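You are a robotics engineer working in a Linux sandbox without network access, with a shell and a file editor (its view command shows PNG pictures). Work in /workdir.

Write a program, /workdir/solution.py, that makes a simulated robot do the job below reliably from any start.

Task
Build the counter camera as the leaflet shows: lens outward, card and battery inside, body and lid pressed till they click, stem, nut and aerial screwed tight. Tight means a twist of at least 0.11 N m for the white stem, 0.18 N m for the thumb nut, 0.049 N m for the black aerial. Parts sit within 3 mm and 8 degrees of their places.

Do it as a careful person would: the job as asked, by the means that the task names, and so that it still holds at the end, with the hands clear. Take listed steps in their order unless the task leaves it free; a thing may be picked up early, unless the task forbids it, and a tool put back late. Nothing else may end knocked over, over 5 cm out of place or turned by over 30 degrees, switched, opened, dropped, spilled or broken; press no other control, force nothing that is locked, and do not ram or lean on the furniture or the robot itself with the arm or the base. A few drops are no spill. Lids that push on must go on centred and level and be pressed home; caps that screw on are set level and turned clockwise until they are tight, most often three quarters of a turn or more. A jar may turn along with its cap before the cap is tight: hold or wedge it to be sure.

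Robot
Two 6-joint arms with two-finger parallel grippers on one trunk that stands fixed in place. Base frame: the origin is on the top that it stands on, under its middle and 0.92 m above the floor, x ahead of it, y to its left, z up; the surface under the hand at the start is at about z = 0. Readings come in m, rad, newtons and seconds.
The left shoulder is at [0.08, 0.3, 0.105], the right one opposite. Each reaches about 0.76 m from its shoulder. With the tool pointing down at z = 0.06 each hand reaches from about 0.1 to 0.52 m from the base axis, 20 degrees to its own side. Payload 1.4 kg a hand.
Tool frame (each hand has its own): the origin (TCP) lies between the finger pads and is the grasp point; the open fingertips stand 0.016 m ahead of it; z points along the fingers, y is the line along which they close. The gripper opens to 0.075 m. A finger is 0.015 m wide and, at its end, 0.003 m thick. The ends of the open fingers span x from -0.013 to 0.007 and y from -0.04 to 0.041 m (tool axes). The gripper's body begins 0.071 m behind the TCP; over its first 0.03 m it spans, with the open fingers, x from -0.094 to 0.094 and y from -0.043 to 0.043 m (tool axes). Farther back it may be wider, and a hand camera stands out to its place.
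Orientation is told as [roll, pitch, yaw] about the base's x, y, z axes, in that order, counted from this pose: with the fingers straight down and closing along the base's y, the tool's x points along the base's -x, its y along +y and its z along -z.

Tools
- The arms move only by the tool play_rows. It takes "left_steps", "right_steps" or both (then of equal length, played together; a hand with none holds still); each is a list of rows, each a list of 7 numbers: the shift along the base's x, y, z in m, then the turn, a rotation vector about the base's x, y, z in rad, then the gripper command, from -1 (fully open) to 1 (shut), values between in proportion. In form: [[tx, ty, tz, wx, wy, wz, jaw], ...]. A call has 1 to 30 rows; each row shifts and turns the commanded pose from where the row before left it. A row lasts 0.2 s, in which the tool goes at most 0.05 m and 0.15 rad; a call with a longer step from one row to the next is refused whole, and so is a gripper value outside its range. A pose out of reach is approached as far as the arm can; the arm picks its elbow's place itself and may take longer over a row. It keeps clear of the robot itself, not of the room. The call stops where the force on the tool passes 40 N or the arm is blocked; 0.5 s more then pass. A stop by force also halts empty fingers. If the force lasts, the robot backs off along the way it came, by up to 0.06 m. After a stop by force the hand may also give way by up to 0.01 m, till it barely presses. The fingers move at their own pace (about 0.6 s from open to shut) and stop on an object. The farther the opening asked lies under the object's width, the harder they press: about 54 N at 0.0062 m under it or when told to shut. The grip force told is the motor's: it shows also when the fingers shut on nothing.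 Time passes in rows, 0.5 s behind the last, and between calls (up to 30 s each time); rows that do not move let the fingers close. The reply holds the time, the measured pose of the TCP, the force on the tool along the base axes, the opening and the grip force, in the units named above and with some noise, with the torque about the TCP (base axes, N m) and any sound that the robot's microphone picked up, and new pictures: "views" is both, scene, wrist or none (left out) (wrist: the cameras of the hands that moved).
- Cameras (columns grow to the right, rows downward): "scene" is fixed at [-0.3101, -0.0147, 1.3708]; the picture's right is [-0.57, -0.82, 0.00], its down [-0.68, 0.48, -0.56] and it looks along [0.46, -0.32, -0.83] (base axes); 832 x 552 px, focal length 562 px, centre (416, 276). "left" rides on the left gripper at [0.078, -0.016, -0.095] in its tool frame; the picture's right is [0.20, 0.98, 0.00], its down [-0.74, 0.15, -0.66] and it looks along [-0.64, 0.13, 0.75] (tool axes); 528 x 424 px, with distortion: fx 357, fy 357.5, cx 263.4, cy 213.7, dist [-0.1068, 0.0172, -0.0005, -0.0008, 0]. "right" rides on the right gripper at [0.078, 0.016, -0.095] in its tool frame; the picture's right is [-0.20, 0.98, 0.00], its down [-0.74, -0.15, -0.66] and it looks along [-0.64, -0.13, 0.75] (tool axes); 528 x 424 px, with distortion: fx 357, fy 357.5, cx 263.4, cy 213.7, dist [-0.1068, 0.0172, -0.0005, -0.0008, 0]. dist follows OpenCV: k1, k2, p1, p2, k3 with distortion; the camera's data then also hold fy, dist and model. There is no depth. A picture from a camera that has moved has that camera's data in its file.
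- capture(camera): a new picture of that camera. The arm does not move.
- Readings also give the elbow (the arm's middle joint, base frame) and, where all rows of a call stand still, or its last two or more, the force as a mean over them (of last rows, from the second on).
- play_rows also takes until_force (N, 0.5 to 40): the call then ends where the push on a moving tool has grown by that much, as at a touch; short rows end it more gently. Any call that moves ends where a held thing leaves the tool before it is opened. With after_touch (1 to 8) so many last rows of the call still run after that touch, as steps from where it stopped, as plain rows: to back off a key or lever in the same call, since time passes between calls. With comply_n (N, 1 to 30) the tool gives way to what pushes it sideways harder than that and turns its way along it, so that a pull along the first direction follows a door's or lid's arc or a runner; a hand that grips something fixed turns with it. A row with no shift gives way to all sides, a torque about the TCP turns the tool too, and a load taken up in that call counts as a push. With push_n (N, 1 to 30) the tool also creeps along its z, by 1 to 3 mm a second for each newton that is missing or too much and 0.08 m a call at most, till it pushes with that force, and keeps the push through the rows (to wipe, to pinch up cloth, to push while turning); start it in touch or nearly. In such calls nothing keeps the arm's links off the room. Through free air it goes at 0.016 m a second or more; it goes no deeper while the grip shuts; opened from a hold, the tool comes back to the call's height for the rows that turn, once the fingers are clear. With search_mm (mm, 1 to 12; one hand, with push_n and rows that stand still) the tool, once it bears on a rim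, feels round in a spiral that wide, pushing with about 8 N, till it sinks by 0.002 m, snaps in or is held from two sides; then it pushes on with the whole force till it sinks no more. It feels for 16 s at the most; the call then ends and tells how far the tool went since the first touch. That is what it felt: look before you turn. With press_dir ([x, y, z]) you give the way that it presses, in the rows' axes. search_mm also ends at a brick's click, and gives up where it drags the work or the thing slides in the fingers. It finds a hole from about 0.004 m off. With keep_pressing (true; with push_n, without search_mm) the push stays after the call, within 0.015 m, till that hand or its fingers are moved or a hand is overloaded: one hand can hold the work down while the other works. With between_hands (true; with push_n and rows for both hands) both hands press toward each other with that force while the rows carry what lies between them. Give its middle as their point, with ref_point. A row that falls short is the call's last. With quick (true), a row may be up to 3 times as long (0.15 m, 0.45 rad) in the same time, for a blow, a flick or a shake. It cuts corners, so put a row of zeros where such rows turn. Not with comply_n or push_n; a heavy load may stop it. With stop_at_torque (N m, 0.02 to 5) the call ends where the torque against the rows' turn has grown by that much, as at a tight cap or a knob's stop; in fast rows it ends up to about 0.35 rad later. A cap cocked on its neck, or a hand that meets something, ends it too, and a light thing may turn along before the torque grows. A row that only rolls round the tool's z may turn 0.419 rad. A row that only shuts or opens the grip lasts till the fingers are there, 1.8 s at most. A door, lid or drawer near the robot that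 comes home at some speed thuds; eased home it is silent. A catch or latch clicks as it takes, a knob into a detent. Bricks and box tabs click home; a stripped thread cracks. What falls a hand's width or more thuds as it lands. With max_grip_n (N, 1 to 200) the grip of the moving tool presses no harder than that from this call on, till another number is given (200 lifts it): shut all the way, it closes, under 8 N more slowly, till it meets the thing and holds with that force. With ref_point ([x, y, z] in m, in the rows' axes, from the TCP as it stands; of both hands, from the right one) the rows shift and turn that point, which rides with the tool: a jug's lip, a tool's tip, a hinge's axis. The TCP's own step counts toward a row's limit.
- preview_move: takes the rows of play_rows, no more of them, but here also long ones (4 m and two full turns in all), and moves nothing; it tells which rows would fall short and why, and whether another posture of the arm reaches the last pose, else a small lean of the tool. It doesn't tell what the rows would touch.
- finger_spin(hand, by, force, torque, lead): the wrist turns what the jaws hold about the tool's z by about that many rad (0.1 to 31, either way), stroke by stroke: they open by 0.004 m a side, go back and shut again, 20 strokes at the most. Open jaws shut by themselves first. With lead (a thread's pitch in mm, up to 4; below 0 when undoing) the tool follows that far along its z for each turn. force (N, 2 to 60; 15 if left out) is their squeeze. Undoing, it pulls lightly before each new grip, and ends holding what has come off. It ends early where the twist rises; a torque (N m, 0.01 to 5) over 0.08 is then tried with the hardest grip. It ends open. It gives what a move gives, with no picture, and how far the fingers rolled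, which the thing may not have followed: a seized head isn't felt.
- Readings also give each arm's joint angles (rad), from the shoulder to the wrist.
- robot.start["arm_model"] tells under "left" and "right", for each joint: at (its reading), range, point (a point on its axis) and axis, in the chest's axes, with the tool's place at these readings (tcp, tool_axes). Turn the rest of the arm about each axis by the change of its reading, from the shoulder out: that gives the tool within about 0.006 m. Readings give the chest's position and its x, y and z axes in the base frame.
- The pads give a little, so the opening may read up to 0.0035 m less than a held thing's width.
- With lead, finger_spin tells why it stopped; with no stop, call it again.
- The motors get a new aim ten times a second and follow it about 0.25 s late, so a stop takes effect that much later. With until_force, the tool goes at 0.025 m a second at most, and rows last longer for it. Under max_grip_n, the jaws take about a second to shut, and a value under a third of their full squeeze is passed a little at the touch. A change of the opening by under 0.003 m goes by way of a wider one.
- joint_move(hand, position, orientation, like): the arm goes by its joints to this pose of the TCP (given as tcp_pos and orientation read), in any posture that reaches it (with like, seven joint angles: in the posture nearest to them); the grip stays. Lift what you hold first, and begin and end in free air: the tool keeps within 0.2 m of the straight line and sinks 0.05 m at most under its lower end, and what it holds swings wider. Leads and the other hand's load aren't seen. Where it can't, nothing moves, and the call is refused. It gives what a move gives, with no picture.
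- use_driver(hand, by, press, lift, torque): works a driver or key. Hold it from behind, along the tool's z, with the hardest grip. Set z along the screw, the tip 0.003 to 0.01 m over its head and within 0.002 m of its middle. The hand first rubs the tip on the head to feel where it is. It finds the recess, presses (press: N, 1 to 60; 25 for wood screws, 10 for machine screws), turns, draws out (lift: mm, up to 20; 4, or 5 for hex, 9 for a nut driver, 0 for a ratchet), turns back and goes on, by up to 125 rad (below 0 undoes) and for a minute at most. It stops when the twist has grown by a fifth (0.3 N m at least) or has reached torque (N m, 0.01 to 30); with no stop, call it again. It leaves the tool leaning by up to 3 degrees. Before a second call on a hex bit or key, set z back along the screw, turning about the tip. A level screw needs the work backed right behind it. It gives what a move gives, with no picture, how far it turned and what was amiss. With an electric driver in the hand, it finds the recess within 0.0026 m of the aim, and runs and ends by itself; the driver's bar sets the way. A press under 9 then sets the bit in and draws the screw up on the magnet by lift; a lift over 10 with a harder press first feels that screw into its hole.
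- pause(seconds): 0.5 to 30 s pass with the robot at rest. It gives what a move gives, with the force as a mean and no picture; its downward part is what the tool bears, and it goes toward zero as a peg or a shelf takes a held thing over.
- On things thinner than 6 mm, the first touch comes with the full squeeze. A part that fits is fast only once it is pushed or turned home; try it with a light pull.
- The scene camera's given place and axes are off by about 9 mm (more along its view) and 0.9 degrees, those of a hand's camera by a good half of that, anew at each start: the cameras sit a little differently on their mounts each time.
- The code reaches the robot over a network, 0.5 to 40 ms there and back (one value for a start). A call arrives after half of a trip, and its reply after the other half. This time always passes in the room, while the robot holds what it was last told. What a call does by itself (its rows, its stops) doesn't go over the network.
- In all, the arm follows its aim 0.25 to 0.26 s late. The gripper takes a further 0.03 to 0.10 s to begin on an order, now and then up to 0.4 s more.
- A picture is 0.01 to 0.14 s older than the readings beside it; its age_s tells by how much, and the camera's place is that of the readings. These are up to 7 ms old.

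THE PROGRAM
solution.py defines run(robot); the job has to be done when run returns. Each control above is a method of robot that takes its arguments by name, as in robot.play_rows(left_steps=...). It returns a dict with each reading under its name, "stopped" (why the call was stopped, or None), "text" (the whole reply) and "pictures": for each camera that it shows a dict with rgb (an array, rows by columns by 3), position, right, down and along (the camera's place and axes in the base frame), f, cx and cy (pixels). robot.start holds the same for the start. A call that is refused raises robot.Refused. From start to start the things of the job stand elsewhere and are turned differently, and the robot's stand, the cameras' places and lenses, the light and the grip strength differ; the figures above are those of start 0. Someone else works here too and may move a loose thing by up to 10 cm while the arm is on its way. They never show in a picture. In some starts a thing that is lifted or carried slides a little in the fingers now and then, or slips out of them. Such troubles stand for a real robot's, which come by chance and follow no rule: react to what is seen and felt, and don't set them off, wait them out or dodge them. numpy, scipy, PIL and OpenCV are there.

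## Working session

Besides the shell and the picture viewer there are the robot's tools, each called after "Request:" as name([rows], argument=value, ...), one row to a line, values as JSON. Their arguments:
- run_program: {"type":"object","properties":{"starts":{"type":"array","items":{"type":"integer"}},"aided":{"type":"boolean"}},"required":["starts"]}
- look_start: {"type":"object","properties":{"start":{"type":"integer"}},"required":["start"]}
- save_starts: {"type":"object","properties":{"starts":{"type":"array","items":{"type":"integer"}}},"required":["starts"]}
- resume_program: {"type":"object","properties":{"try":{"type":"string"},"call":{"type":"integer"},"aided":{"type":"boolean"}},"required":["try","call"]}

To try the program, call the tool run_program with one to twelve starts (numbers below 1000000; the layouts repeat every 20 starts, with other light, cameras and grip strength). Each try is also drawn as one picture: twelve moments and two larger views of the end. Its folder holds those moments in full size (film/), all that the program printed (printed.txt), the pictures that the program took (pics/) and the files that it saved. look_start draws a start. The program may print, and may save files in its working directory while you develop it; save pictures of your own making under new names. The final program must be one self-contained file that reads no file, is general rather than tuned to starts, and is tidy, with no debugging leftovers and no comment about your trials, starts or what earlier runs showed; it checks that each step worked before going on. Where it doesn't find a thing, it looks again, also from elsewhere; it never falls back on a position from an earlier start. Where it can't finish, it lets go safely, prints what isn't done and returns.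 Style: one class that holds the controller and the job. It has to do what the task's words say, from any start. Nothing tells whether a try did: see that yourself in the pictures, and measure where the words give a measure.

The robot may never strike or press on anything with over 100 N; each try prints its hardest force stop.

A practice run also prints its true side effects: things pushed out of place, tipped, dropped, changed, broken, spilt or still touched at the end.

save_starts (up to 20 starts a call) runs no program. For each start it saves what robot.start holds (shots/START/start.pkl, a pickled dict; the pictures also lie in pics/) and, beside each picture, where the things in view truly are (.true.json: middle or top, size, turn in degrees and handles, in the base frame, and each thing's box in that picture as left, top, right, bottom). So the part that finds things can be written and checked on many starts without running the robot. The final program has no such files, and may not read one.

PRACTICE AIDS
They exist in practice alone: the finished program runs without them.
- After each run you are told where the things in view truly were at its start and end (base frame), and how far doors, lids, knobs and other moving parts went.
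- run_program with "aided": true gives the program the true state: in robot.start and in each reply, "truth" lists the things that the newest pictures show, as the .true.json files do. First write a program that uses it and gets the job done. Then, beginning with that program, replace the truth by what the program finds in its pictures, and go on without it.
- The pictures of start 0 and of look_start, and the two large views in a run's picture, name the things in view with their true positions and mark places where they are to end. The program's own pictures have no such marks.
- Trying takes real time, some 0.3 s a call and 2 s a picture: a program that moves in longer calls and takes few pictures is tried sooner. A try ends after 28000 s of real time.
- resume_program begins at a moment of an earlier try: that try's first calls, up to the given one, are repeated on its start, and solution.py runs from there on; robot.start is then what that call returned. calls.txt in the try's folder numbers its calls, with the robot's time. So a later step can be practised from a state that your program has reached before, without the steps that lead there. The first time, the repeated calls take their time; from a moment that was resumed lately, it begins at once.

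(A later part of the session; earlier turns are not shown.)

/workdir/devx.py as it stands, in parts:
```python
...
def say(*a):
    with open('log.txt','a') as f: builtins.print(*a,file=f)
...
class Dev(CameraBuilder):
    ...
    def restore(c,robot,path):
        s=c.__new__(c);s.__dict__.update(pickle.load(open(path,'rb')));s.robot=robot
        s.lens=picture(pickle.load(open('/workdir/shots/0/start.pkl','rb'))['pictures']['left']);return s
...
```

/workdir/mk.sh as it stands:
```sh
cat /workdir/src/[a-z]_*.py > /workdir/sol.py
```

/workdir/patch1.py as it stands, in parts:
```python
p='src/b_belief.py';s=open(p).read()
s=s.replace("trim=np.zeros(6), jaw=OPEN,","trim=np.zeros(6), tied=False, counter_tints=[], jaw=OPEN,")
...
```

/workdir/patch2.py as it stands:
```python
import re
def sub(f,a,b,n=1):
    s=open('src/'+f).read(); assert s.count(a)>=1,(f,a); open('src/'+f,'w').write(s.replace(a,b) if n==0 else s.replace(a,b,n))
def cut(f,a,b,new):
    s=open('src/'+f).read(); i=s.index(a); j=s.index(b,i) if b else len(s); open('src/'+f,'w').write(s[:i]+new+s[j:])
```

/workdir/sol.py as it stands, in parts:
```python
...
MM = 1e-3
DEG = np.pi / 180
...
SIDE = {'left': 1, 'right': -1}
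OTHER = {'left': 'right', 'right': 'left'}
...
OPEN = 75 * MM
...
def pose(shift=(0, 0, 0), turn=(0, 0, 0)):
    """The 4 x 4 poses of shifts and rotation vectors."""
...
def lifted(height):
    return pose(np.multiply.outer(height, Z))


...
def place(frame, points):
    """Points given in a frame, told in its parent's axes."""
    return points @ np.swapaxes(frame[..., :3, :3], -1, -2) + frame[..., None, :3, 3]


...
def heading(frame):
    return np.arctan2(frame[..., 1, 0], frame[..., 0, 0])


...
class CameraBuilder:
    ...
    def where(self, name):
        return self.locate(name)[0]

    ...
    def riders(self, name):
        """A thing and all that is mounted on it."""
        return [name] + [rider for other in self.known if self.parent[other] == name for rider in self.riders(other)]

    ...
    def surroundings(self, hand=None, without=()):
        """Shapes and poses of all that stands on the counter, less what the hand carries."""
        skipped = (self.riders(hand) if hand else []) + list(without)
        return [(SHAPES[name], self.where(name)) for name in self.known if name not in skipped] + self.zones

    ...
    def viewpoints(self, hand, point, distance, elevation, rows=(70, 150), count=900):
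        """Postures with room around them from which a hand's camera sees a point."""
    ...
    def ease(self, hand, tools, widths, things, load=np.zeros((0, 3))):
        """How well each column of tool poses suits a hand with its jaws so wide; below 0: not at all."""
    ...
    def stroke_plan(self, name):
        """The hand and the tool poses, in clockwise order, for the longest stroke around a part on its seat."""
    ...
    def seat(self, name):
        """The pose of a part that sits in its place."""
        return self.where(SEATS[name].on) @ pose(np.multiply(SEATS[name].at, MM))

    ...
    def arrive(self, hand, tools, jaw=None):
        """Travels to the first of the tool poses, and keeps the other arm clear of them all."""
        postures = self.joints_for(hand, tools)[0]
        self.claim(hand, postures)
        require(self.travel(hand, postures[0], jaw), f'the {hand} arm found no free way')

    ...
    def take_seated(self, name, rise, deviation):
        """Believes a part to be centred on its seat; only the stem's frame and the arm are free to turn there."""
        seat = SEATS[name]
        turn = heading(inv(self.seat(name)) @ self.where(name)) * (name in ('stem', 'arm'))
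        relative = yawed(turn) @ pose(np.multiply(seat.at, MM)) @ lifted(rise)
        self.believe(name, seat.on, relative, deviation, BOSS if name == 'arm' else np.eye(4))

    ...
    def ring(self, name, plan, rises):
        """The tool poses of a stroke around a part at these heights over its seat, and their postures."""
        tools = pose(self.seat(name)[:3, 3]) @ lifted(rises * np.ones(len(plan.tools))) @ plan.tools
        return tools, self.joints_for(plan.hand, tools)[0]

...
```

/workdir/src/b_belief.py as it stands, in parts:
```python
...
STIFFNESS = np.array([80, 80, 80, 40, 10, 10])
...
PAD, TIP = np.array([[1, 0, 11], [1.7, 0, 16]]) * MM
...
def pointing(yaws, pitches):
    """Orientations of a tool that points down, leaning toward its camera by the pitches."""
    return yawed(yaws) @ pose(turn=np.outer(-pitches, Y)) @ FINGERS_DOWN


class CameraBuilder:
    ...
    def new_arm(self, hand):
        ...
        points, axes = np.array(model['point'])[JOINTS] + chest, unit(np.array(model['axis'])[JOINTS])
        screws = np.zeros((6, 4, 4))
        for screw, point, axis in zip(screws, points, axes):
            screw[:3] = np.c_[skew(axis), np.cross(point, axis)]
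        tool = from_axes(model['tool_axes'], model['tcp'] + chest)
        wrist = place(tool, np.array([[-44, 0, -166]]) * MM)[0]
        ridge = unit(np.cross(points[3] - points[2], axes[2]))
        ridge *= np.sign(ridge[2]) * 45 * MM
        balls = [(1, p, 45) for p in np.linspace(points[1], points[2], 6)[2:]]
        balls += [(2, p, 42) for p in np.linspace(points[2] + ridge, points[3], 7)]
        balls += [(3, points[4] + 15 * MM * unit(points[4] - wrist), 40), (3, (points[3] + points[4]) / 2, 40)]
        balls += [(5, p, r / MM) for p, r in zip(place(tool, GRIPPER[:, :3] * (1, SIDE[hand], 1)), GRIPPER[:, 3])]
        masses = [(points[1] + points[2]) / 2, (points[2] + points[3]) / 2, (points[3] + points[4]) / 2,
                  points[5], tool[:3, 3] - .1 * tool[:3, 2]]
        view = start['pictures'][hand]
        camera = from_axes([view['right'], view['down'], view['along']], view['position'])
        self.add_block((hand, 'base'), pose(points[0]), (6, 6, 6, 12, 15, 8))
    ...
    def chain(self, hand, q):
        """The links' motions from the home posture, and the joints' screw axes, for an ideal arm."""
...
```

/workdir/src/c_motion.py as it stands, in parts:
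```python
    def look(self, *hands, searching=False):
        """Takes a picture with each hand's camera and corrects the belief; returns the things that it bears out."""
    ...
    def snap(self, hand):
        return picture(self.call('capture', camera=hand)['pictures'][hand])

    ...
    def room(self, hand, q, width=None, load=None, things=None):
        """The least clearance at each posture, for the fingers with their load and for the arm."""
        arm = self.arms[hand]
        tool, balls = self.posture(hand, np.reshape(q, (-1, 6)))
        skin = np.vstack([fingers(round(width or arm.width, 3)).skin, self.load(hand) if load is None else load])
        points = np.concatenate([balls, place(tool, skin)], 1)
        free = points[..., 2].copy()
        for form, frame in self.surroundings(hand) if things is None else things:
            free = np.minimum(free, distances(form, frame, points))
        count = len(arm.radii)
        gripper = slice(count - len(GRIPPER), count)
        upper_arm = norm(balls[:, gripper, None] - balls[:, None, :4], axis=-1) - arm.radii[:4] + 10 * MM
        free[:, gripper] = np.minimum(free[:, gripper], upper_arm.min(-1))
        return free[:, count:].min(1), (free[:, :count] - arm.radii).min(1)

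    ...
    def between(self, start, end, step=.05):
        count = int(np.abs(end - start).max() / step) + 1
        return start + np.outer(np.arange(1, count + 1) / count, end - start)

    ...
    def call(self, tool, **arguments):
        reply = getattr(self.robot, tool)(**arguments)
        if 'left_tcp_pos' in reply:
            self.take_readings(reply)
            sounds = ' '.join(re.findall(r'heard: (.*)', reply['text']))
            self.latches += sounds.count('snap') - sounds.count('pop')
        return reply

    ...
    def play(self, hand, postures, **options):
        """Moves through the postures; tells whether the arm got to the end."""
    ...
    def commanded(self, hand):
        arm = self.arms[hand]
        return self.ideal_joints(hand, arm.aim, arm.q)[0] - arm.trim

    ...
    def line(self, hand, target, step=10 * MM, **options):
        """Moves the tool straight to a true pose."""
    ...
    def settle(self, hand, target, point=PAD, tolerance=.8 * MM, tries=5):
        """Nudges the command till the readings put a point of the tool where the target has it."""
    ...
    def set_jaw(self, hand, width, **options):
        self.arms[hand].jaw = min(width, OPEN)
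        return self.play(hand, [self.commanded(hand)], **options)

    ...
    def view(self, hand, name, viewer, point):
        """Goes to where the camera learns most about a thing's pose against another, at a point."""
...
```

```bash
cd /workdir; cat > t4.py <<'EOF'
from devx import *
import os;os.chdir('/tmp')
c=Dev.restore(Record(),'/workdir/runs/015_start21/snap_back194.pkl')
mouth=place(c.seat('arm'),np.array([[0,44.3,26]])*MM)[0]
r0,a0=c.room,c.apart
def room(h,q,*a,**k):
    r=r0(h,q,*a,**k);print(len(q),[(x>.022).sum() for x in r],np.sort(r[1])[-5:]*1e3)
    for n,(f,T) in zip([k for k in c.known if k not in c.riders(h)]+list('abcdefg'),c.surroundings(h)):
        x=r0(h,q,OPEN,things=[(f,T)]);print('  ',n,(x[0]>.022).sum(),(x[1]>.022).sum(),end='')
    return r
def apart(h,q):
    r=a0(h,q);print('apart',(r>.022).sum());return r
c.room,c.apart=room,apart
c.viewpoints('right',mouth,(.13,.33),(8,65),(40,190),4000)
print([(k,c.trust[k],c.where(k)[:3,3].round(3).tolist()) for k in c.known], c.zones[-1][1][:3,3]*1e3)
EOF
python3 t4.py; grep -h "DONE body\|DONE lid\|DONE aer" runs/015_start2[0347]/log.txt | cut -d'|' -f2; grep "ADOPT\|trust" runs/015_start21/log.txt | cut -c1-90
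```

```text
525 [np.int64(343), np.int64(0)] [21.5 21.5 21.5 21.5 21.5]
   stem 507 525   aerial 525 525   foot 525 525   block 525 525   battery 525 525   nut 525 525   leaflet 525 525   body 523 519   card 525 525   arm 347 492   lid 525 525   board 525 525   a 523 426   b 525 525   c 525 0   d 525 525   e 525 525   f 525 525apart 91
[('stem', 4, [0.349, 0.02, 0.022]), ('aerial', 4, [0.448, 0.202, 0.008]), ('foot', 1, [0.349, 0.02, -0.0]), ('block', 4, [0.268, -0.168, -0.001]), ('battery', 4, [0.459, -0.005, 0.0]), ('nut', 4, [0.229, -0.07, 0.0]), ('leaflet', 4, [0.621, -0.063, -0.0]), ('body', 4, [0.438, -0.161, 0.001]), ('card', 3, [0.245, -0.183, 0.006]), ('arm', 4, [0.301, 0.027, 0.133]), ('lid', 4, [0.11, -0.012, -0.0]), ('board', 4, [0.364, 0.237, -0.0])] [  -0. -280.   -0.]
 true [324, 21, 139] -82.0 0 rise 0.4
 true [315, 22, 177] 96.0 0 rise 1.7
 true [195, 64, 139] 159.0 0 rise -0.7
 true [201, 72, 177] 157.0 0 rise 1.4
 true [316, -36, 139] -89.0 0 rise 1.4
 true [306, -35, 177] -90.0 0 rise 1.6
 true [344, -35, 209] -42.0 0 rise -0.0
 true [270, 111, 139] -141.0 0 rise 0.8
 true [268, 120, 178] -144.0 0 rise 1.9
 true [290, 89, 209] -63.0 0 rise 1.2
ADOPT 8 stem [455 265  58] y18 t0 | true [450, 261, 59] -93.0 0 merit 0.80
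ADOPT 8 aerial [458 204  51] y-176 t0 | true [446, 202, 52] -93.0 0 merit 0.91
ADOPT 12 foot [352  20  17] y-0 t0 | true [350, 20, 17] -90.0 0 merit 0.71
ADOPT 16 block [ 272 -168   10] y-56 t0 | true [272, -169, 10] -56.0 0 merit 0.84
ADOPT 16 battery [458   0  29] y62 t0 | true [461, -4, 29] 64.0 0 merit 0.89
ADOPT 16 nut [230 -70   8] y-35 t0 | true [232, -72, 8] 66.0 0 merit 0.86
ADOPT 20 leaflet [682 -89 132] y-110 t0 | true [621, -61, 133] -93.0 0 merit 0.68
ADOPT 20 body [ 453 -155   36] y-120 t0 | true [443, -161, 36] -115.0 0 merit 0.77
ADOPT 22 card [ 250 -179   22] y-58 t1 | true [251, -184, 24] -56.0 0 merit 0.67
ADOPT 24 arm [215 256   7] y93 t0 | true [220, 256, 15] 95.0 8 merit 0.67
ADOPT 40 lid [103 -14  11] y111 t0 | true [112, -16, 12] 112.0 0 merit 0.76
ADOPT 68 board [362 237   6] y-94 t0 | true [363, 236, 10] -93.0 0 merit 0.66
ADOPT 72 leaflet [618 -63 132] y-94 t0 | true [621, -61, 133] -93.0 0 merit 0.86
    stem [449 262  58] y18 t0 | true [450, 261, 59] -93.0 0 trust 4
    aerial [445 202  51] y-176 t0 | true [446, 202, 52] -93.0 0 trust 4
    foot [346  21  17] y0 t0 | true [350, 20, 17] -90.0 0 trust 4
    block [ 266 -167   10] y-57 t0 | true [272, -169, 10] -56.0 0 trust 4
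    battery [456  -4  28] y63 t0 | true [461, -4, 29] 64.0 0 trust 4
    nut [227 -69   8] y-35 t0 | true [232, -72, 8] 66.0 0 trust 4
    leaflet [618 -65 132] y-94 t0 | true [621, -61, 133] -93.0 0 trust 2
    body [ 436 -160   37] y-115 t0 | true [443, -161, 36] -115.0 0 trust 4
    card [ 244 -182   22] y-57 t2 | true [251, -184, 24] -56.0 0 trust 3
    arm [219 259  15] y94 t8 | true [220, 256, 15] 95.0 8 trust 4
    lid [108 -12  11] y111 t0 | true [112, -16, 12] 112.0 0 trust 4
    board [361 237   6] y-94 t0 | true [363, 236, 10] -93.0 0 trust 2
ADOPT 202 block [ 267 -168    9] y-57 t0 | true [272, -169, 10] -56.0 0 merit 0.77
```

```bash
cd /workdir; for s in 22 23 24 25 27 20; do echo $s $(grep -h "DONE stem\|DONE arm\|DONE nut\|DONE body" runs/015_start$s/log.txt | sed 's/DONE \([a-z]*\).*\] \([-0-9.]*\) \([0-9]*\) rise.*/\1 \2/'); done; grep -B4 "^stroke" runs/015_start24/log.txt | grep "stop_at\|^stroke" | sed 's/.* n\([0-9]*\) .* M\([-0-9.]*\) .*}/n\1 M\2/; s/(left): the.*//; s/(right): the.*//' | paste - - | awk '{$1=$1};1' | cut -c1-80 | sed -n '7,10p;24,28p;39,42p'; ls runs/015_start24 | grep -v "ov_\|snap"; head -c 600 runs/015_start24/calls.txt; cat runs/015_start24/printed.txt | head
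```

```text
22 stem -70.0 arm -6.0 nut -3.0 body -6.0
23 stem -149.0 arm 164.0 nut 62.0 body 159.0
24 stem -151.0 arm -61.0 nut 86.0 body -89.0
25 stem -79.0 arm -63.0 nut -128.0 body -67.0
27 stem -117.0 arm -139.0 nut 46.0 body -141.0
20 stem -93.0 arm -78.0 nut 107.0 body -82.0
n18 M0.03 stroke 285 stem 10 False sq18 rise 1.4 foot 10.0
n18 M0.16 stroke 291 stem 10 False sq18 rise 1.0 foot 10.0
n18 M-0.16 STOP 3 stroke 298 stem 10 True sq22 rise 0.5 foot 10.0
n18 M-0.17 STOP 3 stroke 305 stem 10 True sq30 rise 0.5 foot 10.0
n18 M0.08 stroke 511 nut 10 False sq22 rise 1.8 foot 10.0
n18 M0.04 stroke 518 nut 10 False sq22 rise 2.0 foot 10.0
n18 M0.09 stroke 525 nut 10 False sq22 rise 1.2 foot 10.0
n18 M-0.17 STOP 6 stroke 532 nut 10 True sq22 rise 0.9 foot 10.0
n18 M0.01 STOP 3 stroke 539 nut 10 True sq28 rise 1.0 foot 10.0
n12 M0.10 stroke 816 aerial 7 False sq24 rise -0.4 foot 9.0
n12 M-0.01 STOP 12 stroke 824 aerial 7 False sq24 rise -0.6 foot 9.0
n12 M-0.12 STOP 3 stroke 832 aerial 7 True sq24 rise -0.6 foot 9.0
n12 M-0.09 STOP 3 stroke 839 aerial 7 True sq24 rise -0.6 foot 9.0
calls.txt
film
film.png
log.txt
pics
printed.txt
solution.py
1 1.2 s play_rows
2 4.1 s play_rows
3 4.9 s joint_move
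4 6.2 s play_rows
5 9.4 s play_rows
6 10.1 s joint_move
7 12.7 s play_rows
8 12.8 s capture
9 22.1 s play_rows
10 22.1 s capture
11 27.8 s play_rows
12 27.9 s capture
13 33.2 s play_rows
14 33.2 s capture
15 37.3 s play_rows
16 37.3 s capture
17 42.6 s play_rows
18 42.6 s capture
19 48.0 s play_rows
20 48.0 s capture
21 52.2 s play_rows
22 52.2 s capture
23 56.5 s play_rows
24 56.5 s capture
25 60.0 s play_rows
26 60.0 s capture
27 64.0 s play_rows
28 64.0 s capture
29 71.9 s play_rows
30 72.0 s capture
31 75.8 s play_rows
32 75.8 s capturThe camera is built.
```

```bash
cd /workdir; for x in "20 596" "24 693" "27 563" "23 677" "24 850" "27 780"; do set -- $x; grep "^#$2 " runs/015_start$1/log.txt | cut -c1-90; done; python3 - <<'EOF'
from patch2 import *
sub('b_belief.py',"np.linspace(points[1], points[2], 6)[2:]]","np.linspace(points[1], points[2], 6)[3:]]")
sub('c_motion.py',"balls[:, None, :4], axis=-1) - arm.radii[:4]","balls[:, None, :3], axis=-1) - arm.radii[:3]")
EOF
sh mk.sh; cat > t4.py <<'EOF'
from devx import *
import os,glob;os.chdir('/tmp')
for s in (20,22,23,24,25,27):
    fs=sorted(glob.glob(f'/workdir/runs/015_start{s}/snap_*.pkl'));f=f'/workdir/runs/015_start{s}/snap_lid.pkl'
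    c=Dev.restore(Record(),f)
    for a in c.arms.values():a.links=a.links[1:];a.centres=a.centres[1:];a.radii=a.radii[1:]
    for k in('lid','aerial'):c.take_seated(k,0,(1,1,1,1,1,1))
    out=[]
    for nm,z,w,ps in(('nut',99,29,(0,20,30,40,50,60,70)),('stem',60,22,(40,50,60,70,80))):
        yaws,pit=np.array(list(itertools.product(np.arange(24)*15*DEG,np.array(ps)*DEG))).T
        T=c.where('stem')@lifted(z*MM)@pointing(yaws,pit)@pose(-PAD)
        tools=T@lifted(np.array([0,-20,-40])*MM)[:,None]
        for h in SIDE:
            e=c.ease(h,tools,(w+10)*MM,c.surroundings(without=['nut']*(nm=='nut'))).reshape(24,-1)
            out.append('%s %s %s'%(nm,h[0],(e>.1).sum(0)))
    print(s,'bearing %.0f'%(heading(c.where('arm'))/DEG),*out)
EOF
python3 t4.py
cat > solution.py <<'EOF'
import sys; sys.path.insert(0,'/workdir')
from devx import *
@guard
def run(robot):
    c=Dev.restore(robot,'/workdir/runs/015_start27/snap_body.pkl');c.pics=False
    for a in c.arms.values():a.links=a.links[1:];a.centres=a.centres[1:];a.radii=a.radii[1:]
    plan=c.stroke_plan('nut');h=plan.hand;tools=c.ring('nut',plan,0)[0];T=tools[len(tools)//2]
    c.arrive(h,lifted(np.array([.025,0]))@T,.042);c.view(OTHER[h],'nut','stem',c.seat('stem')[:3,3]+.05*Z);c.look(h,OTHER[h])
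    T=c.ring('nut',plan,0)[0][len(tools)//2]
    c.line(h,T);c.settle(h,T);c.set_jaw(h,0,max_grip_n=54)
    def twist(M):
        a=c.arms[h];q=a.q.copy();now=c.chain(h,q);a.trim=np.zeros(6);y0=c.where(h)
        c.play(h,c.between(c.commanded(h),q-M*now.axes[:,2]/STIFFNESS,.02));c.call('pause',seconds=.5);r=c.reply;c.snap(OTHER[h]);t=c.truth
        say('TW %.2f read %.2f'%(M,r[h+'_torque'][2]),'tool %.1f'%(heading(c.where(h))/DEG),*['%s %s'%(k,t[k]['yaw']) for k in('foot','stem','arm','nut')],t['arm']['centre'])
        return t['stem']['yaw']-t['foot']['yaw']
    s0=twist(0)
    for top in (.4,.6,.8,1.,1.3):
        for M in (.1,.2,.3,.4,.5,.6,.7,.8):
            if twist(-M)-s0>3:break
        for M in (0,.2,.3,.3,top,top,0):s0=twist(M)
EOF
```

```text
#596 t930 play l n2 [309.9  24.8 191.2] F[-4.  3. 14.] M0.00 w0.0 g31  heard: snap
#693 t1305 play r n2 [293.1 -34.  192.8] F[-4. -3.  9.] M-0.05 w0.1 g6  heard: snap
#563 t822 play l n2 [267.6 116.  196.9] F[ 0. -0.  1.] M-0.02 w0.0 g0  heard: snap
#677 t1132 play l n2 [203.4  74.6 191.4] F[-1.  3. 12.] M-0.02 w0.0 g39  heard: snap
#850 t1543 play r n2 [293.3 -34.2 194.7] F[-2. -1.  4.] M0.01 w0.0 g11  heard: snap
#780 t1106 play l n2 [270.4 115.6 178.6] F[-1. -0.  5.] M0.03 w55.4 g34  heard: snap
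20 bearing -82 nut l [0 0 0 0 2 2 3] nut r [0 0 0 0 1 1 1] stem l [0 1 2 3 0] stem r [0 0 0 1 0]
22 bearing -7 nut l [0 0 1 5 8 7 7] nut r [0 0 0 0 1 1 1] stem l [3 6 7 7 0] stem r [0 0 1 2 0]
23 bearing 159 nut l [0 0 0 0 0 0 0] nut r [0 0 0 5 5 6 6] stem l [0 0 0 0 0] stem r [2 3 4 3 0]
24 bearing -87 nut l [0 0 0 0 2 2 3] nut r [0 0 0 0 1 2 1] stem l [0 0 0 0 0] stem r [0 0 0 0 0]
25 bearing -68 nut l [0 0 0 1 3 3 2] nut r [0 0 0 0 1 1 2] stem l [0 0 0 0 0] stem r [0 0 0 0 0]
27 bearing -143 nut l [0 0 0 0 0 0 0] nut r [0 0 0 4 6 6 6] stem l [0 0 0 0 0] stem r [1 2 2 1 0]
```

Request:
resume_program(try="015_start27", call=401, aided=true)

```text
start 27: the program ran to its end; ended at 744 s after 206 calls; force stops 0; side effects: cam nut is still touched; picture: runs/016_start27/film.png
truly, at the start (base frame, m): round black foot middle [0.317, 0.051, 0.017], turned -68.0 degrees; grey arm middle [0.288, 0.228, 0.015], turned -100.0 degrees; red memory card middle [0.264, -0.103, 0.024], turned -117.0 degrees; orange battery middle [0.179, 0.035, 0.029], turned -133.0 degrees; white stem middle [0.419, 0.274, 0.059], turned -113.0 degrees; thumb nut middle [0.519, 0.283, 0.008], turned 104.0 degrees; white camera body middle [0.475, -0.042, 0.036], turned 5.0 degrees; grey lid middle [0.469, 0.123, 0.012], turned -83.0 degrees; black aerial middle [0.396, 0.218, 0.052], turned -113.0 degrees; blue parts board middle [0.329, 0.279, 0.01], turned -113.0 degrees; small green bag middle [0.298, -0.42, 0.049], its own corners [[0.194, -0.338, 0.049], [0.184, -0.488, 0.049], [0.384, -0.501, 0.048], [0.394, -0.351, 0.048]], 100% lying open; small red bag middle [0.296, -0.417, 0.045], its own corners [[0.187, -0.342, 0.044], [0.186, -0.492, 0.045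], [0.386, -0.492, 0.044], [0.387, -0.342, 0.044]], 100% lying open; green tray middle [0.527, -0.337, 0.008], turned -90.0 degrees; small blue bag middle [0.294, -0.418, 0.037], its own corners [[0.185, -0.344, 0.037], [0.185, -0.494, 0.036], [0.385, -0.493, 0.036], [0.385, -0.343, 0.036]], 100% lying open; small red bag middle [0.293, -0.415, 0.033], its own corners [[0.178, -0.349, 0.032], [0.189, -0.498, 0.032], [0.389, -0.483, 0.032], [0.377, -0.334, 0.032]], 100% lying open; small red bag middle [0.294, -0.431, 0.051], its own corners [[0.19, -0.348, 0.051], [0.179, -0.497, 0.051], [0.379, -0.512, 0.05], [0.389, -0.362, 0.051]], 100% lying open
truly, at the end (base frame, m): round black foot middle [0.317, 0.052, 0.017], turned -69.0 degrees; grey arm middle [0.292, 0.088, 0.104], turned -146.0 degrees; red memory card middle [0.264, -0.103, 0.024], turned -117.0 degrees; orange battery middle [0.179, 0.035, 0.029], turned -133.0 degrees; white stem middle [0.317, 0.052, 0.073], turned -120.0 degrees; thumb nut middle [0.317, 0.052, 0.119], turned 36.0 degrees; white camera body middle [0.475, -0.042, 0.036], turned 5.0 degrees; grey lid middle [0.469, 0.123, 0.012], turned -83.0 degrees; black aerial middle [0.396, 0.218, 0.052], turned -113.0 degrees; blue parts block middle [0.287, -0.115, 0.01], turned -117.0 degrees; blue parts board middle [0.329, 0.279, 0.01], turned -113.0 degrees; camera leaflet middle [0.624, -0.028, 0.133], turned -90.0 degrees; small red bag middle [0.296, -0.417, 0.045], its own corners [[0.187, -0.342, 0.044], [0.186, -0.492, 0.045], [0.386, -0.492, 0.044], [0.387, -0.342, 0.044]], 100% lying open; small green bag middle [0.298, -0.42, 0.049], its own corners [[0.194, -0.338, 0.049], [0.184, -0.488, 0.049], [0.384, -0.501, 0.048],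 [0.394, -0.351, 0.048]], 100% lying open; small red bag middle [0.293, -0.415, 0.033], its own corners [[0.178, -0.349, 0.032], [0.189, -0.498, 0.032], [0.389, -0.483, 0.032], [0.377, -0.334, 0.032]], 100% lying open; small red bag middle [0.297, -0.419, 0.041], its own corners [[0.187, -0.344, 0.041], [0.188, -0.494, 0.041], [0.388, -0.494, 0.04], [0.387, -0.344, 0.04]], 100% lying open
truly, parts that move: stationery drawer slides from 0 (shut) to 250 (open) mm: 0 at the start, 0 to 0 on the way, 0 at the end; spares drawer slides from 0 (shut) to 250 (open) mm: 0 at the start, 0 to 0 on the way, 0 at the end
```

```bash
cd /workdir; grep "^TW\|HEARD\|Error" runs/016*/log.txt | sed 's/\.0 / /g; s/foot/f/; s/stem/s/; s/arm/a/; s/nut/n/; s/read //; s/TW //; s/tool //' | paste - - | cut -c1-170
```

```text
0.00 -0.01 134.9 f -69 s -117 a -142 n 46 [0.29, 0.086, 0.104]	-0.10 -0.02 135.1 f -69 s -117 a -142 n 46 [0.29, 0.086, 0.104]
-0.20 -0.07 135.2 f -69 s -117 a -142 n 46 [0.29, 0.086, 0.104]	-0.30 -0.12 135.9 f -69 s -116 a -142 n 46 [0.29, 0.086, 0.104]
-0.40 -0.14 137 f -69 s -115 a -141 n 47 [0.289, 0.085, 0.104]	-0.50 -0.12 138.5 f -69 s -114 a -139 n 49 [0.288, 0.085, 0.104]
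-0.60 -0.15 140.8 f -68 s -112 a -137 n 51 [0.287, 0.084, 0.104]	0.00 0.00 140.7 f -68 s -112 a -137 n 51 [0.287, 0.084, 0.104]
0.20 0.13 140.4 f -69 s -112 a -138 n 51 [0.287, 0.084, 0.104]	0.30 0.16 139.9 f -69 s -113 a -138 n 51 [0.288, 0.084, 0.104]
0.30 0.12 139.4 f -69 s -113 a -138 n 50 [0.288, 0.084, 0.104]	0.40 0.16 138.6 f -69 s -114 a -139 n 49 [0.288, 0.085, 0.104]
0.40 0.15 137.7 f -69 s -115 a -140 n 49 [0.289, 0.085, 0.104]	0.00 0.01 137.9 f -69 s -115 a -140 n 49 [0.289, 0.085, 0.104]
-0.10 -0.02 138 f -69 s -114 a -140 n 49 [0.289, 0.085, 0.104]	-0.20 -0.08 138.2 f -69 s -114 a -140 n 49 [0.289, 0.085, 0.104]
-0.30 -0.11 138.7 f -69 s -114 a -139 n 49 [0.288, 0.085, 0.104]	-0.40 -0.08 139.6 f -69 s -113 a -139 n 50 [0.288, 0.084, 0.104]
-0.50 -0.14 141.3 f -69 s -112 a -137 n 52 [0.287, 0.084, 0.104]	-0.60 -0.11 143.4 f -69 s -110 a -135 n 54 [0.286, 0.083, 0.104]
0.00 0.03 143.2 f -69 s -110 a -135 n 54 [0.286, 0.083, 0.104]	0.20 0.11 142.9 f -69 s -110 a -135 n 54 [0.286, 0.083, 0.104]
0.30 0.14 142.3 f -69 s -111 a -136 n 53 [0.286, 0.083, 0.104]	0.30 0.13 141.7 f -69 s -111 a -137 n 53 [0.287, 0.083, 0.104]
0.60 0.16 139.6 f -69 s -113 a -139 n 50 [0.288, 0.084, 0.104]	0.60 0.13 137.4 f -69 s -115 a -141 n 48 [0.289, 0.085, 0.104]
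0.00 0.03 137.5 f -69 s -115 a -141 n 48 [0.289, 0.085, 0.104]	-0.10 -0.06 137.6 f -69 s -115 a -141 n 48 [0.289, 0.085, 0.104]
-0.20 -0.06 137.8 f -69 s -115 a -141 n 48 [0.289, 0.085, 0.104]	-0.30 -0.08 138.2 f -69 s -115 a -140 n 49 [0.289, 0.085, 0.104]
-0.40 -0.10 139.2 f -69 s -114 a -140 n 50 [0.288, 0.085, 0.104]	-0.50 -0.12 140.8 f -69 s -113 a -138 n 51 [0.288, 0.084, 0.104]
-0.60 -0.12 143.1 f -69 s -111 a -136 n 54 [0.287, 0.083, 0.104]	0.00 -0.02 142.8 f -69 s -111 a -136 n 54 [0.287, 0.083, 0.104]
0.20 0.09 142.5 f -69 s -111 a -136 n 53 [0.287, 0.083, 0.104]	0.30 0.16 142 f -69 s -111 a -137 n 53 [0.287, 0.083, 0.104]
0.30 0.15 141.5 f -69 s -112 a -137 n 52 [0.287, 0.084, 0.104]	0.80 0.13 138.1 f -69 s -115 a -141 n 49 [0.289, 0.085, 0.104]
0.80 0.13 134.8 f -69 s -118 a -144 n 46 [0.291, 0.087, 0.104]	0.00 0.05 134.9 f -69 s -118 a -144 n 46 [0.291, 0.087, 0.104]
-0.10 -0.05 135.1 f -69 s -118 a -144 n 46 [0.291, 0.087, 0.104]	-0.20 -0.08 135.3 f -69 s -118 a -144 n 46 [0.291, 0.087, 0.104]
-0.30 -0.13 135.8 f -69 s -118 a -143 n 46 [0.291, 0.087, 0.104]	-0.40 -0.13 136.7 f -69 s -117 a -143 n 47 [0.29, 0.086, 0.104]
-0.50 -0.12 138 f -69 s -116 a -141 n 49 [0.29, 0.086, 0.104]	-0.60 -0.12 140.1 f -69 s -114 a -140 n 51 [0.289, 0.085, 0.104]
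0.00 -0.01 139.9 f -69 s -114 a -140 n 51 [0.289, 0.085, 0.104]	0.20 0.13 139.7 f -69 s -114 a -140 n 50 [0.289, 0.085, 0.104]
0.30 0.11 139.2 f -69 s -115 a -140 n 50 [0.289, 0.085, 0.104]	0.30 0.13 138.9 f -69 s -115 a -140 n 50 [0.289, 0.085, 0.104]
1.00 0.18 134.3 f -69 s -119 a -145 n 45 [0.291, 0.087, 0.104]	1.00 0.27 131 f -69 s -120 a -146 n 42 [0.292, 0.088, 0.104]
0.00 0.04 131.1 f -69 s -120 a -146 n 42 [0.292, 0.088, 0.104]	-0.10 -0.02 131.2 f -69 s -120 a -146 n 42 [0.292, 0.088, 0.104]
-0.20 -0.07 131.4 f -69 s -120 a -146 n 42 [0.292, 0.088, 0.104]	-0.30 -0.13 132 f -69 s -120 a -145 n 43 [0.292, 0.087, 0.104]
-0.40 -0.11 132.9 f -69 s -119 a -144 n 43 [0.291, 0.087, 0.104]	-0.50 -0.13 134.4 f -69 s -118 a -143 n 45 [0.291, 0.087, 0.104]
-0.60 -0.14 136.5 f -69 s -116 a -141 n 47 [0.289, 0.086, 0.104]	0.00 -0.02 136.3 f -69 s -116 a -141 n 47 [0.289, 0.086, 0.104]
0.20 0.11 136 f -69 s -116 a -141 n 47 [0.289, 0.086, 0.104]	0.30 0.16 135.8 f -69 s -116 a -141 n 47 [0.29, 0.086, 0.104]
0.30 0.12 135.4 f -69 s -116 a -142 n 46 [0.29, 0.086, 0.104]	1.30 0.29 130.2 f -69 s -120 a -146 n 41 [0.292, 0.088, 0.104]
1.30 0.34 125.1 f -69 s -120 a -146 n 36 [0.292, 0.088, 0.104]	0.00 0.07 125.3 f -69 s -120 a -146 n 36 [0.292, 0.088, 0.104]
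```

```bash
cd /workdir; ls; wc -l src/*.py; cat mk.sh; cat devx.py
```

```text
__pycache__
ba.py
ba2.py
col.py
common.py
det.py
det2.py
dev.py
devx.py
fake.py
fing.pkl
fing.py
fit_0.pkl
fit_12.pkl
fit_16.pkl
fit_23.pkl
fit_8.pkl
fit_9.pkl
kc.py
kin.py
kj.py
leaf.py
lg.sh
mk.sh
mkv.py
mock.py
models.py
mont.py
patch1.py
patch2.py
pics
rect.py
rep.sh
replay.py
runs
shots
show.py
sol.py
solution.py
src
src_old1
src_old2
start0
state.pkl
t1.py
t2.py
t3.py
t4.py
tab.py
tk.py
v
vis.py
zoom.py
  473 src/a_geometry.py
  363 src/b_belief.py
  171 src/b_find.py
  342 src/c_motion.py
  125 src/d_plan.py
  366 src/e_job.py
 1840 total
cat /workdir/src/[a-z]_*.py > /workdir/sol.py
"""development hooks: logging, truth, overlays, snapshots"""
import os
os.environ.setdefault('OMP_NUM_THREADS','1');os.environ.setdefault('OPENBLAS_NUM_THREADS','1')
import sys,pickle,time,traceback,builtins
sys.path.insert(0,'/workdir')
import sol
from sol import *
cv2.setNumThreads(1)
np.set_printoptions(linewidth=220,suppress=True,precision=1)
NAMES={'round black foot':'foot','grey arm':'arm','red memory card':'card','orange battery':'battery','white stem':'stem','thumb nut':'nut','white camera body':'body','grey lid':'lid','black aerial':'aerial','blue parts board':'board','blue parts block':'block','camera leaflet':'leaflet'}
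def say(*a):
    with open('log.txt','a') as f: builtins.print(*a,file=f)
def _print(*a):
    say('PRINT',*a)
    if not str(a[0]).startswith('Trying'):builtins.print(*a)
sol.print=_print
def tpose(t): return pose(t['centre'],Z*np.radians(t['yaw']))@lifted(-t['size'][2]/2)
class Dev(CameraBuilder):
    n=0;truth={};t=0;pics=True
    def call(s,tool,**k):
        try:r=super().call(tool,**k)
        except s.robot.Refused as e:
            s.n+=1;say('#%d'%s.n,'REFUSED',tool,str(e)[:200]);raise
        s.n+=1;s.t=r.get('t',s.t)
        for o in r.get('truth',[]):
            if o['name'] in NAMES:s.truth={**s.truth,NAMES[o['name']]:o}
        if tool=='capture':return r
        extra=[l for l in r['text'].split('\n') if l.strip() and not any(l.startswith(a) for a in('t:','left_','right_','chest','left joints','right joints'))]
        hs=[h for h in SIDE if h+'_steps' in k or k.get('hand')==h]
        o={a:(round(float(b),3) if isinstance(b,float) else b) for a,b in k.items() if 'steps' not in a and a not in('hand','position','orientation','like','press_dir')}
        ex=' | '.join(extra).replace('the commanded pose is now the measured one','cm').replace('stopped in row','STOP').replace(' hand)',')')[:300]
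        say('#%d'%s.n,'t%.0f'%s.t,tool[:4],*['%s n%d %s F%s M%.2f w%.1f g%.0f'%(h[0],len(k.get(h+'_steps',[])),place(s.where(h),PAD[None])[0]*1e3,np.array(r[h+'_contact_force']).round(),r[h+'_torque'][2],r[h+'_width']*1e3,r[h+'_gripper_force']) for h in hs if h+'_torque' in r],o or '',ex)
        if 'heard' in r['text']:say('HEARD',s.n,re.findall('heard: (.*)',r['text']),s.latches)
        return r
    def study(s,h,pic):
        f=super().study(h,pic)
        say('#%d'%s.n,'  look',h[0],' '.join('%s:%d/%d/%d%s'%(k[:4],v.count,v.quality*100,v.surprise,('w' if v.wide else '')+('' if v.good else '!')) for k,v in f.items()))
        if s.pics:
            im=cv2.resize(pic.rgb[...,::-1],None,fx=2,fy=2,interpolation=cv2.INTER_CUBIC);im=cv2.LUT(im,(255*(np.arange(256)/255.)**.75).astype(np.uint8))
            for k,v in f.items():
                for (a,b),hit in zip(v.seen.pixels*2+.5,v.hits):cv2.circle(im,(int(a*8),int(b*8)),9,((0,255,0) if v.good else (0,255,255)) if hit else (0,0,255),-1,cv2.LINE_AA,3)
            cv2.imwrite('ov_%03d.jpg'%s.n,im[::-1,::-1],[1,75])
        return f
    def adopt(s,name,hand,fit):
        super().adopt(name,hand,fit);say('ADOPT',s.n,s.tell(name),'merit %.2f'%fit.merit)
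    def tell(s,k):
        T=s.where(k);o=s.truth.get(k);c=place(T,SHAPES[k].middle[None]*(0,0,1))[0]
        return '%s %s y%.0f t%.0f'%(k,(c*1e3).round().astype(int),heading(T)/DEG,np.arccos(min(T[2,2],1))/DEG)+(' | true %s %s %s'%([round(v*1e3) for v in o['centre']],o['yaw'],o['tilt']) if o else '')
    def snapshot(s,tag):
        pickle.dump({k:v for k,v in s.__dict__.items() if k!='robot' and k!='lens'},open('snap_%s.pkl'%tag,'wb'));say('=== snapshot',tag,'call',s.n,'t%.0f'%s.t,'cpu%.0f'%time.process_time())
    @classmethod
    def restore(c,robot,path):
        s=c.__new__(c);s.__dict__.update(pickle.load(open(path,'rb')));s.robot=robot
        s.lens=picture(pickle.load(open('/workdir/shots/0/start.pkl','rb'))['pictures']['left']);return s
    def survey(s):
        super().survey()
        for k in s.known:say('   ',s.tell(k),'trust',s.trust[k])
    def assemble(s,name):
        s.snapshot(name);super().assemble(name);say('DONE',s.tell(name),'rise %.1f'%(s.rise(name)*1e3))
    def choose_bearing(s):
        super().choose_bearing();say('bearing %.0f'%(heading(s.where('stem'))/DEG))
    def pick(s,h,name,k):
        g=grips(name);say('PICK',s.n,h,name,'yaw %.0f pitch %.0f'%(g.yaws[k]/DEG,g.pitches[k]/DEG));super().pick(h,name,k)
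    def feel_in(s,h):
        n=s.arms[h].holds;m=gap(s.seat(n),s.where(n))*1e3;k=s.n;r=super().feel_in(h);say('FEEL',k,n,m,r,s.n-k,'->',gap(s.seat(n),s.where(n))[:3]*1e3);return r
    def stroke(s,name,plan,q):
        r=super().stroke(name,plan,q);say('stroke',s.n,name,len(plan.tools),r,'sq%.0f rise %.1f'%(q,s.rise(name)*1e3),'foot',s.truth.get('foot',{}).get('yaw'));return r
    def back_off(s):
        s.snapshot('back%d'%s.n);super().back_off()
    def carry_on(s):
        try:
            for name in SEATS:
                if name not in s.done:s.assemble(name)
            _print('The camera is built.')
        except RuntimeError as e:_print('Giving up',e,s.done)
        s.stand_back()
def guard(f):
    def run(robot):
        try:f(robot)
        except BaseException:say(traceback.format_exc());builtins.print('EXC',traceback.format_exc()[-300:])
    return run
```

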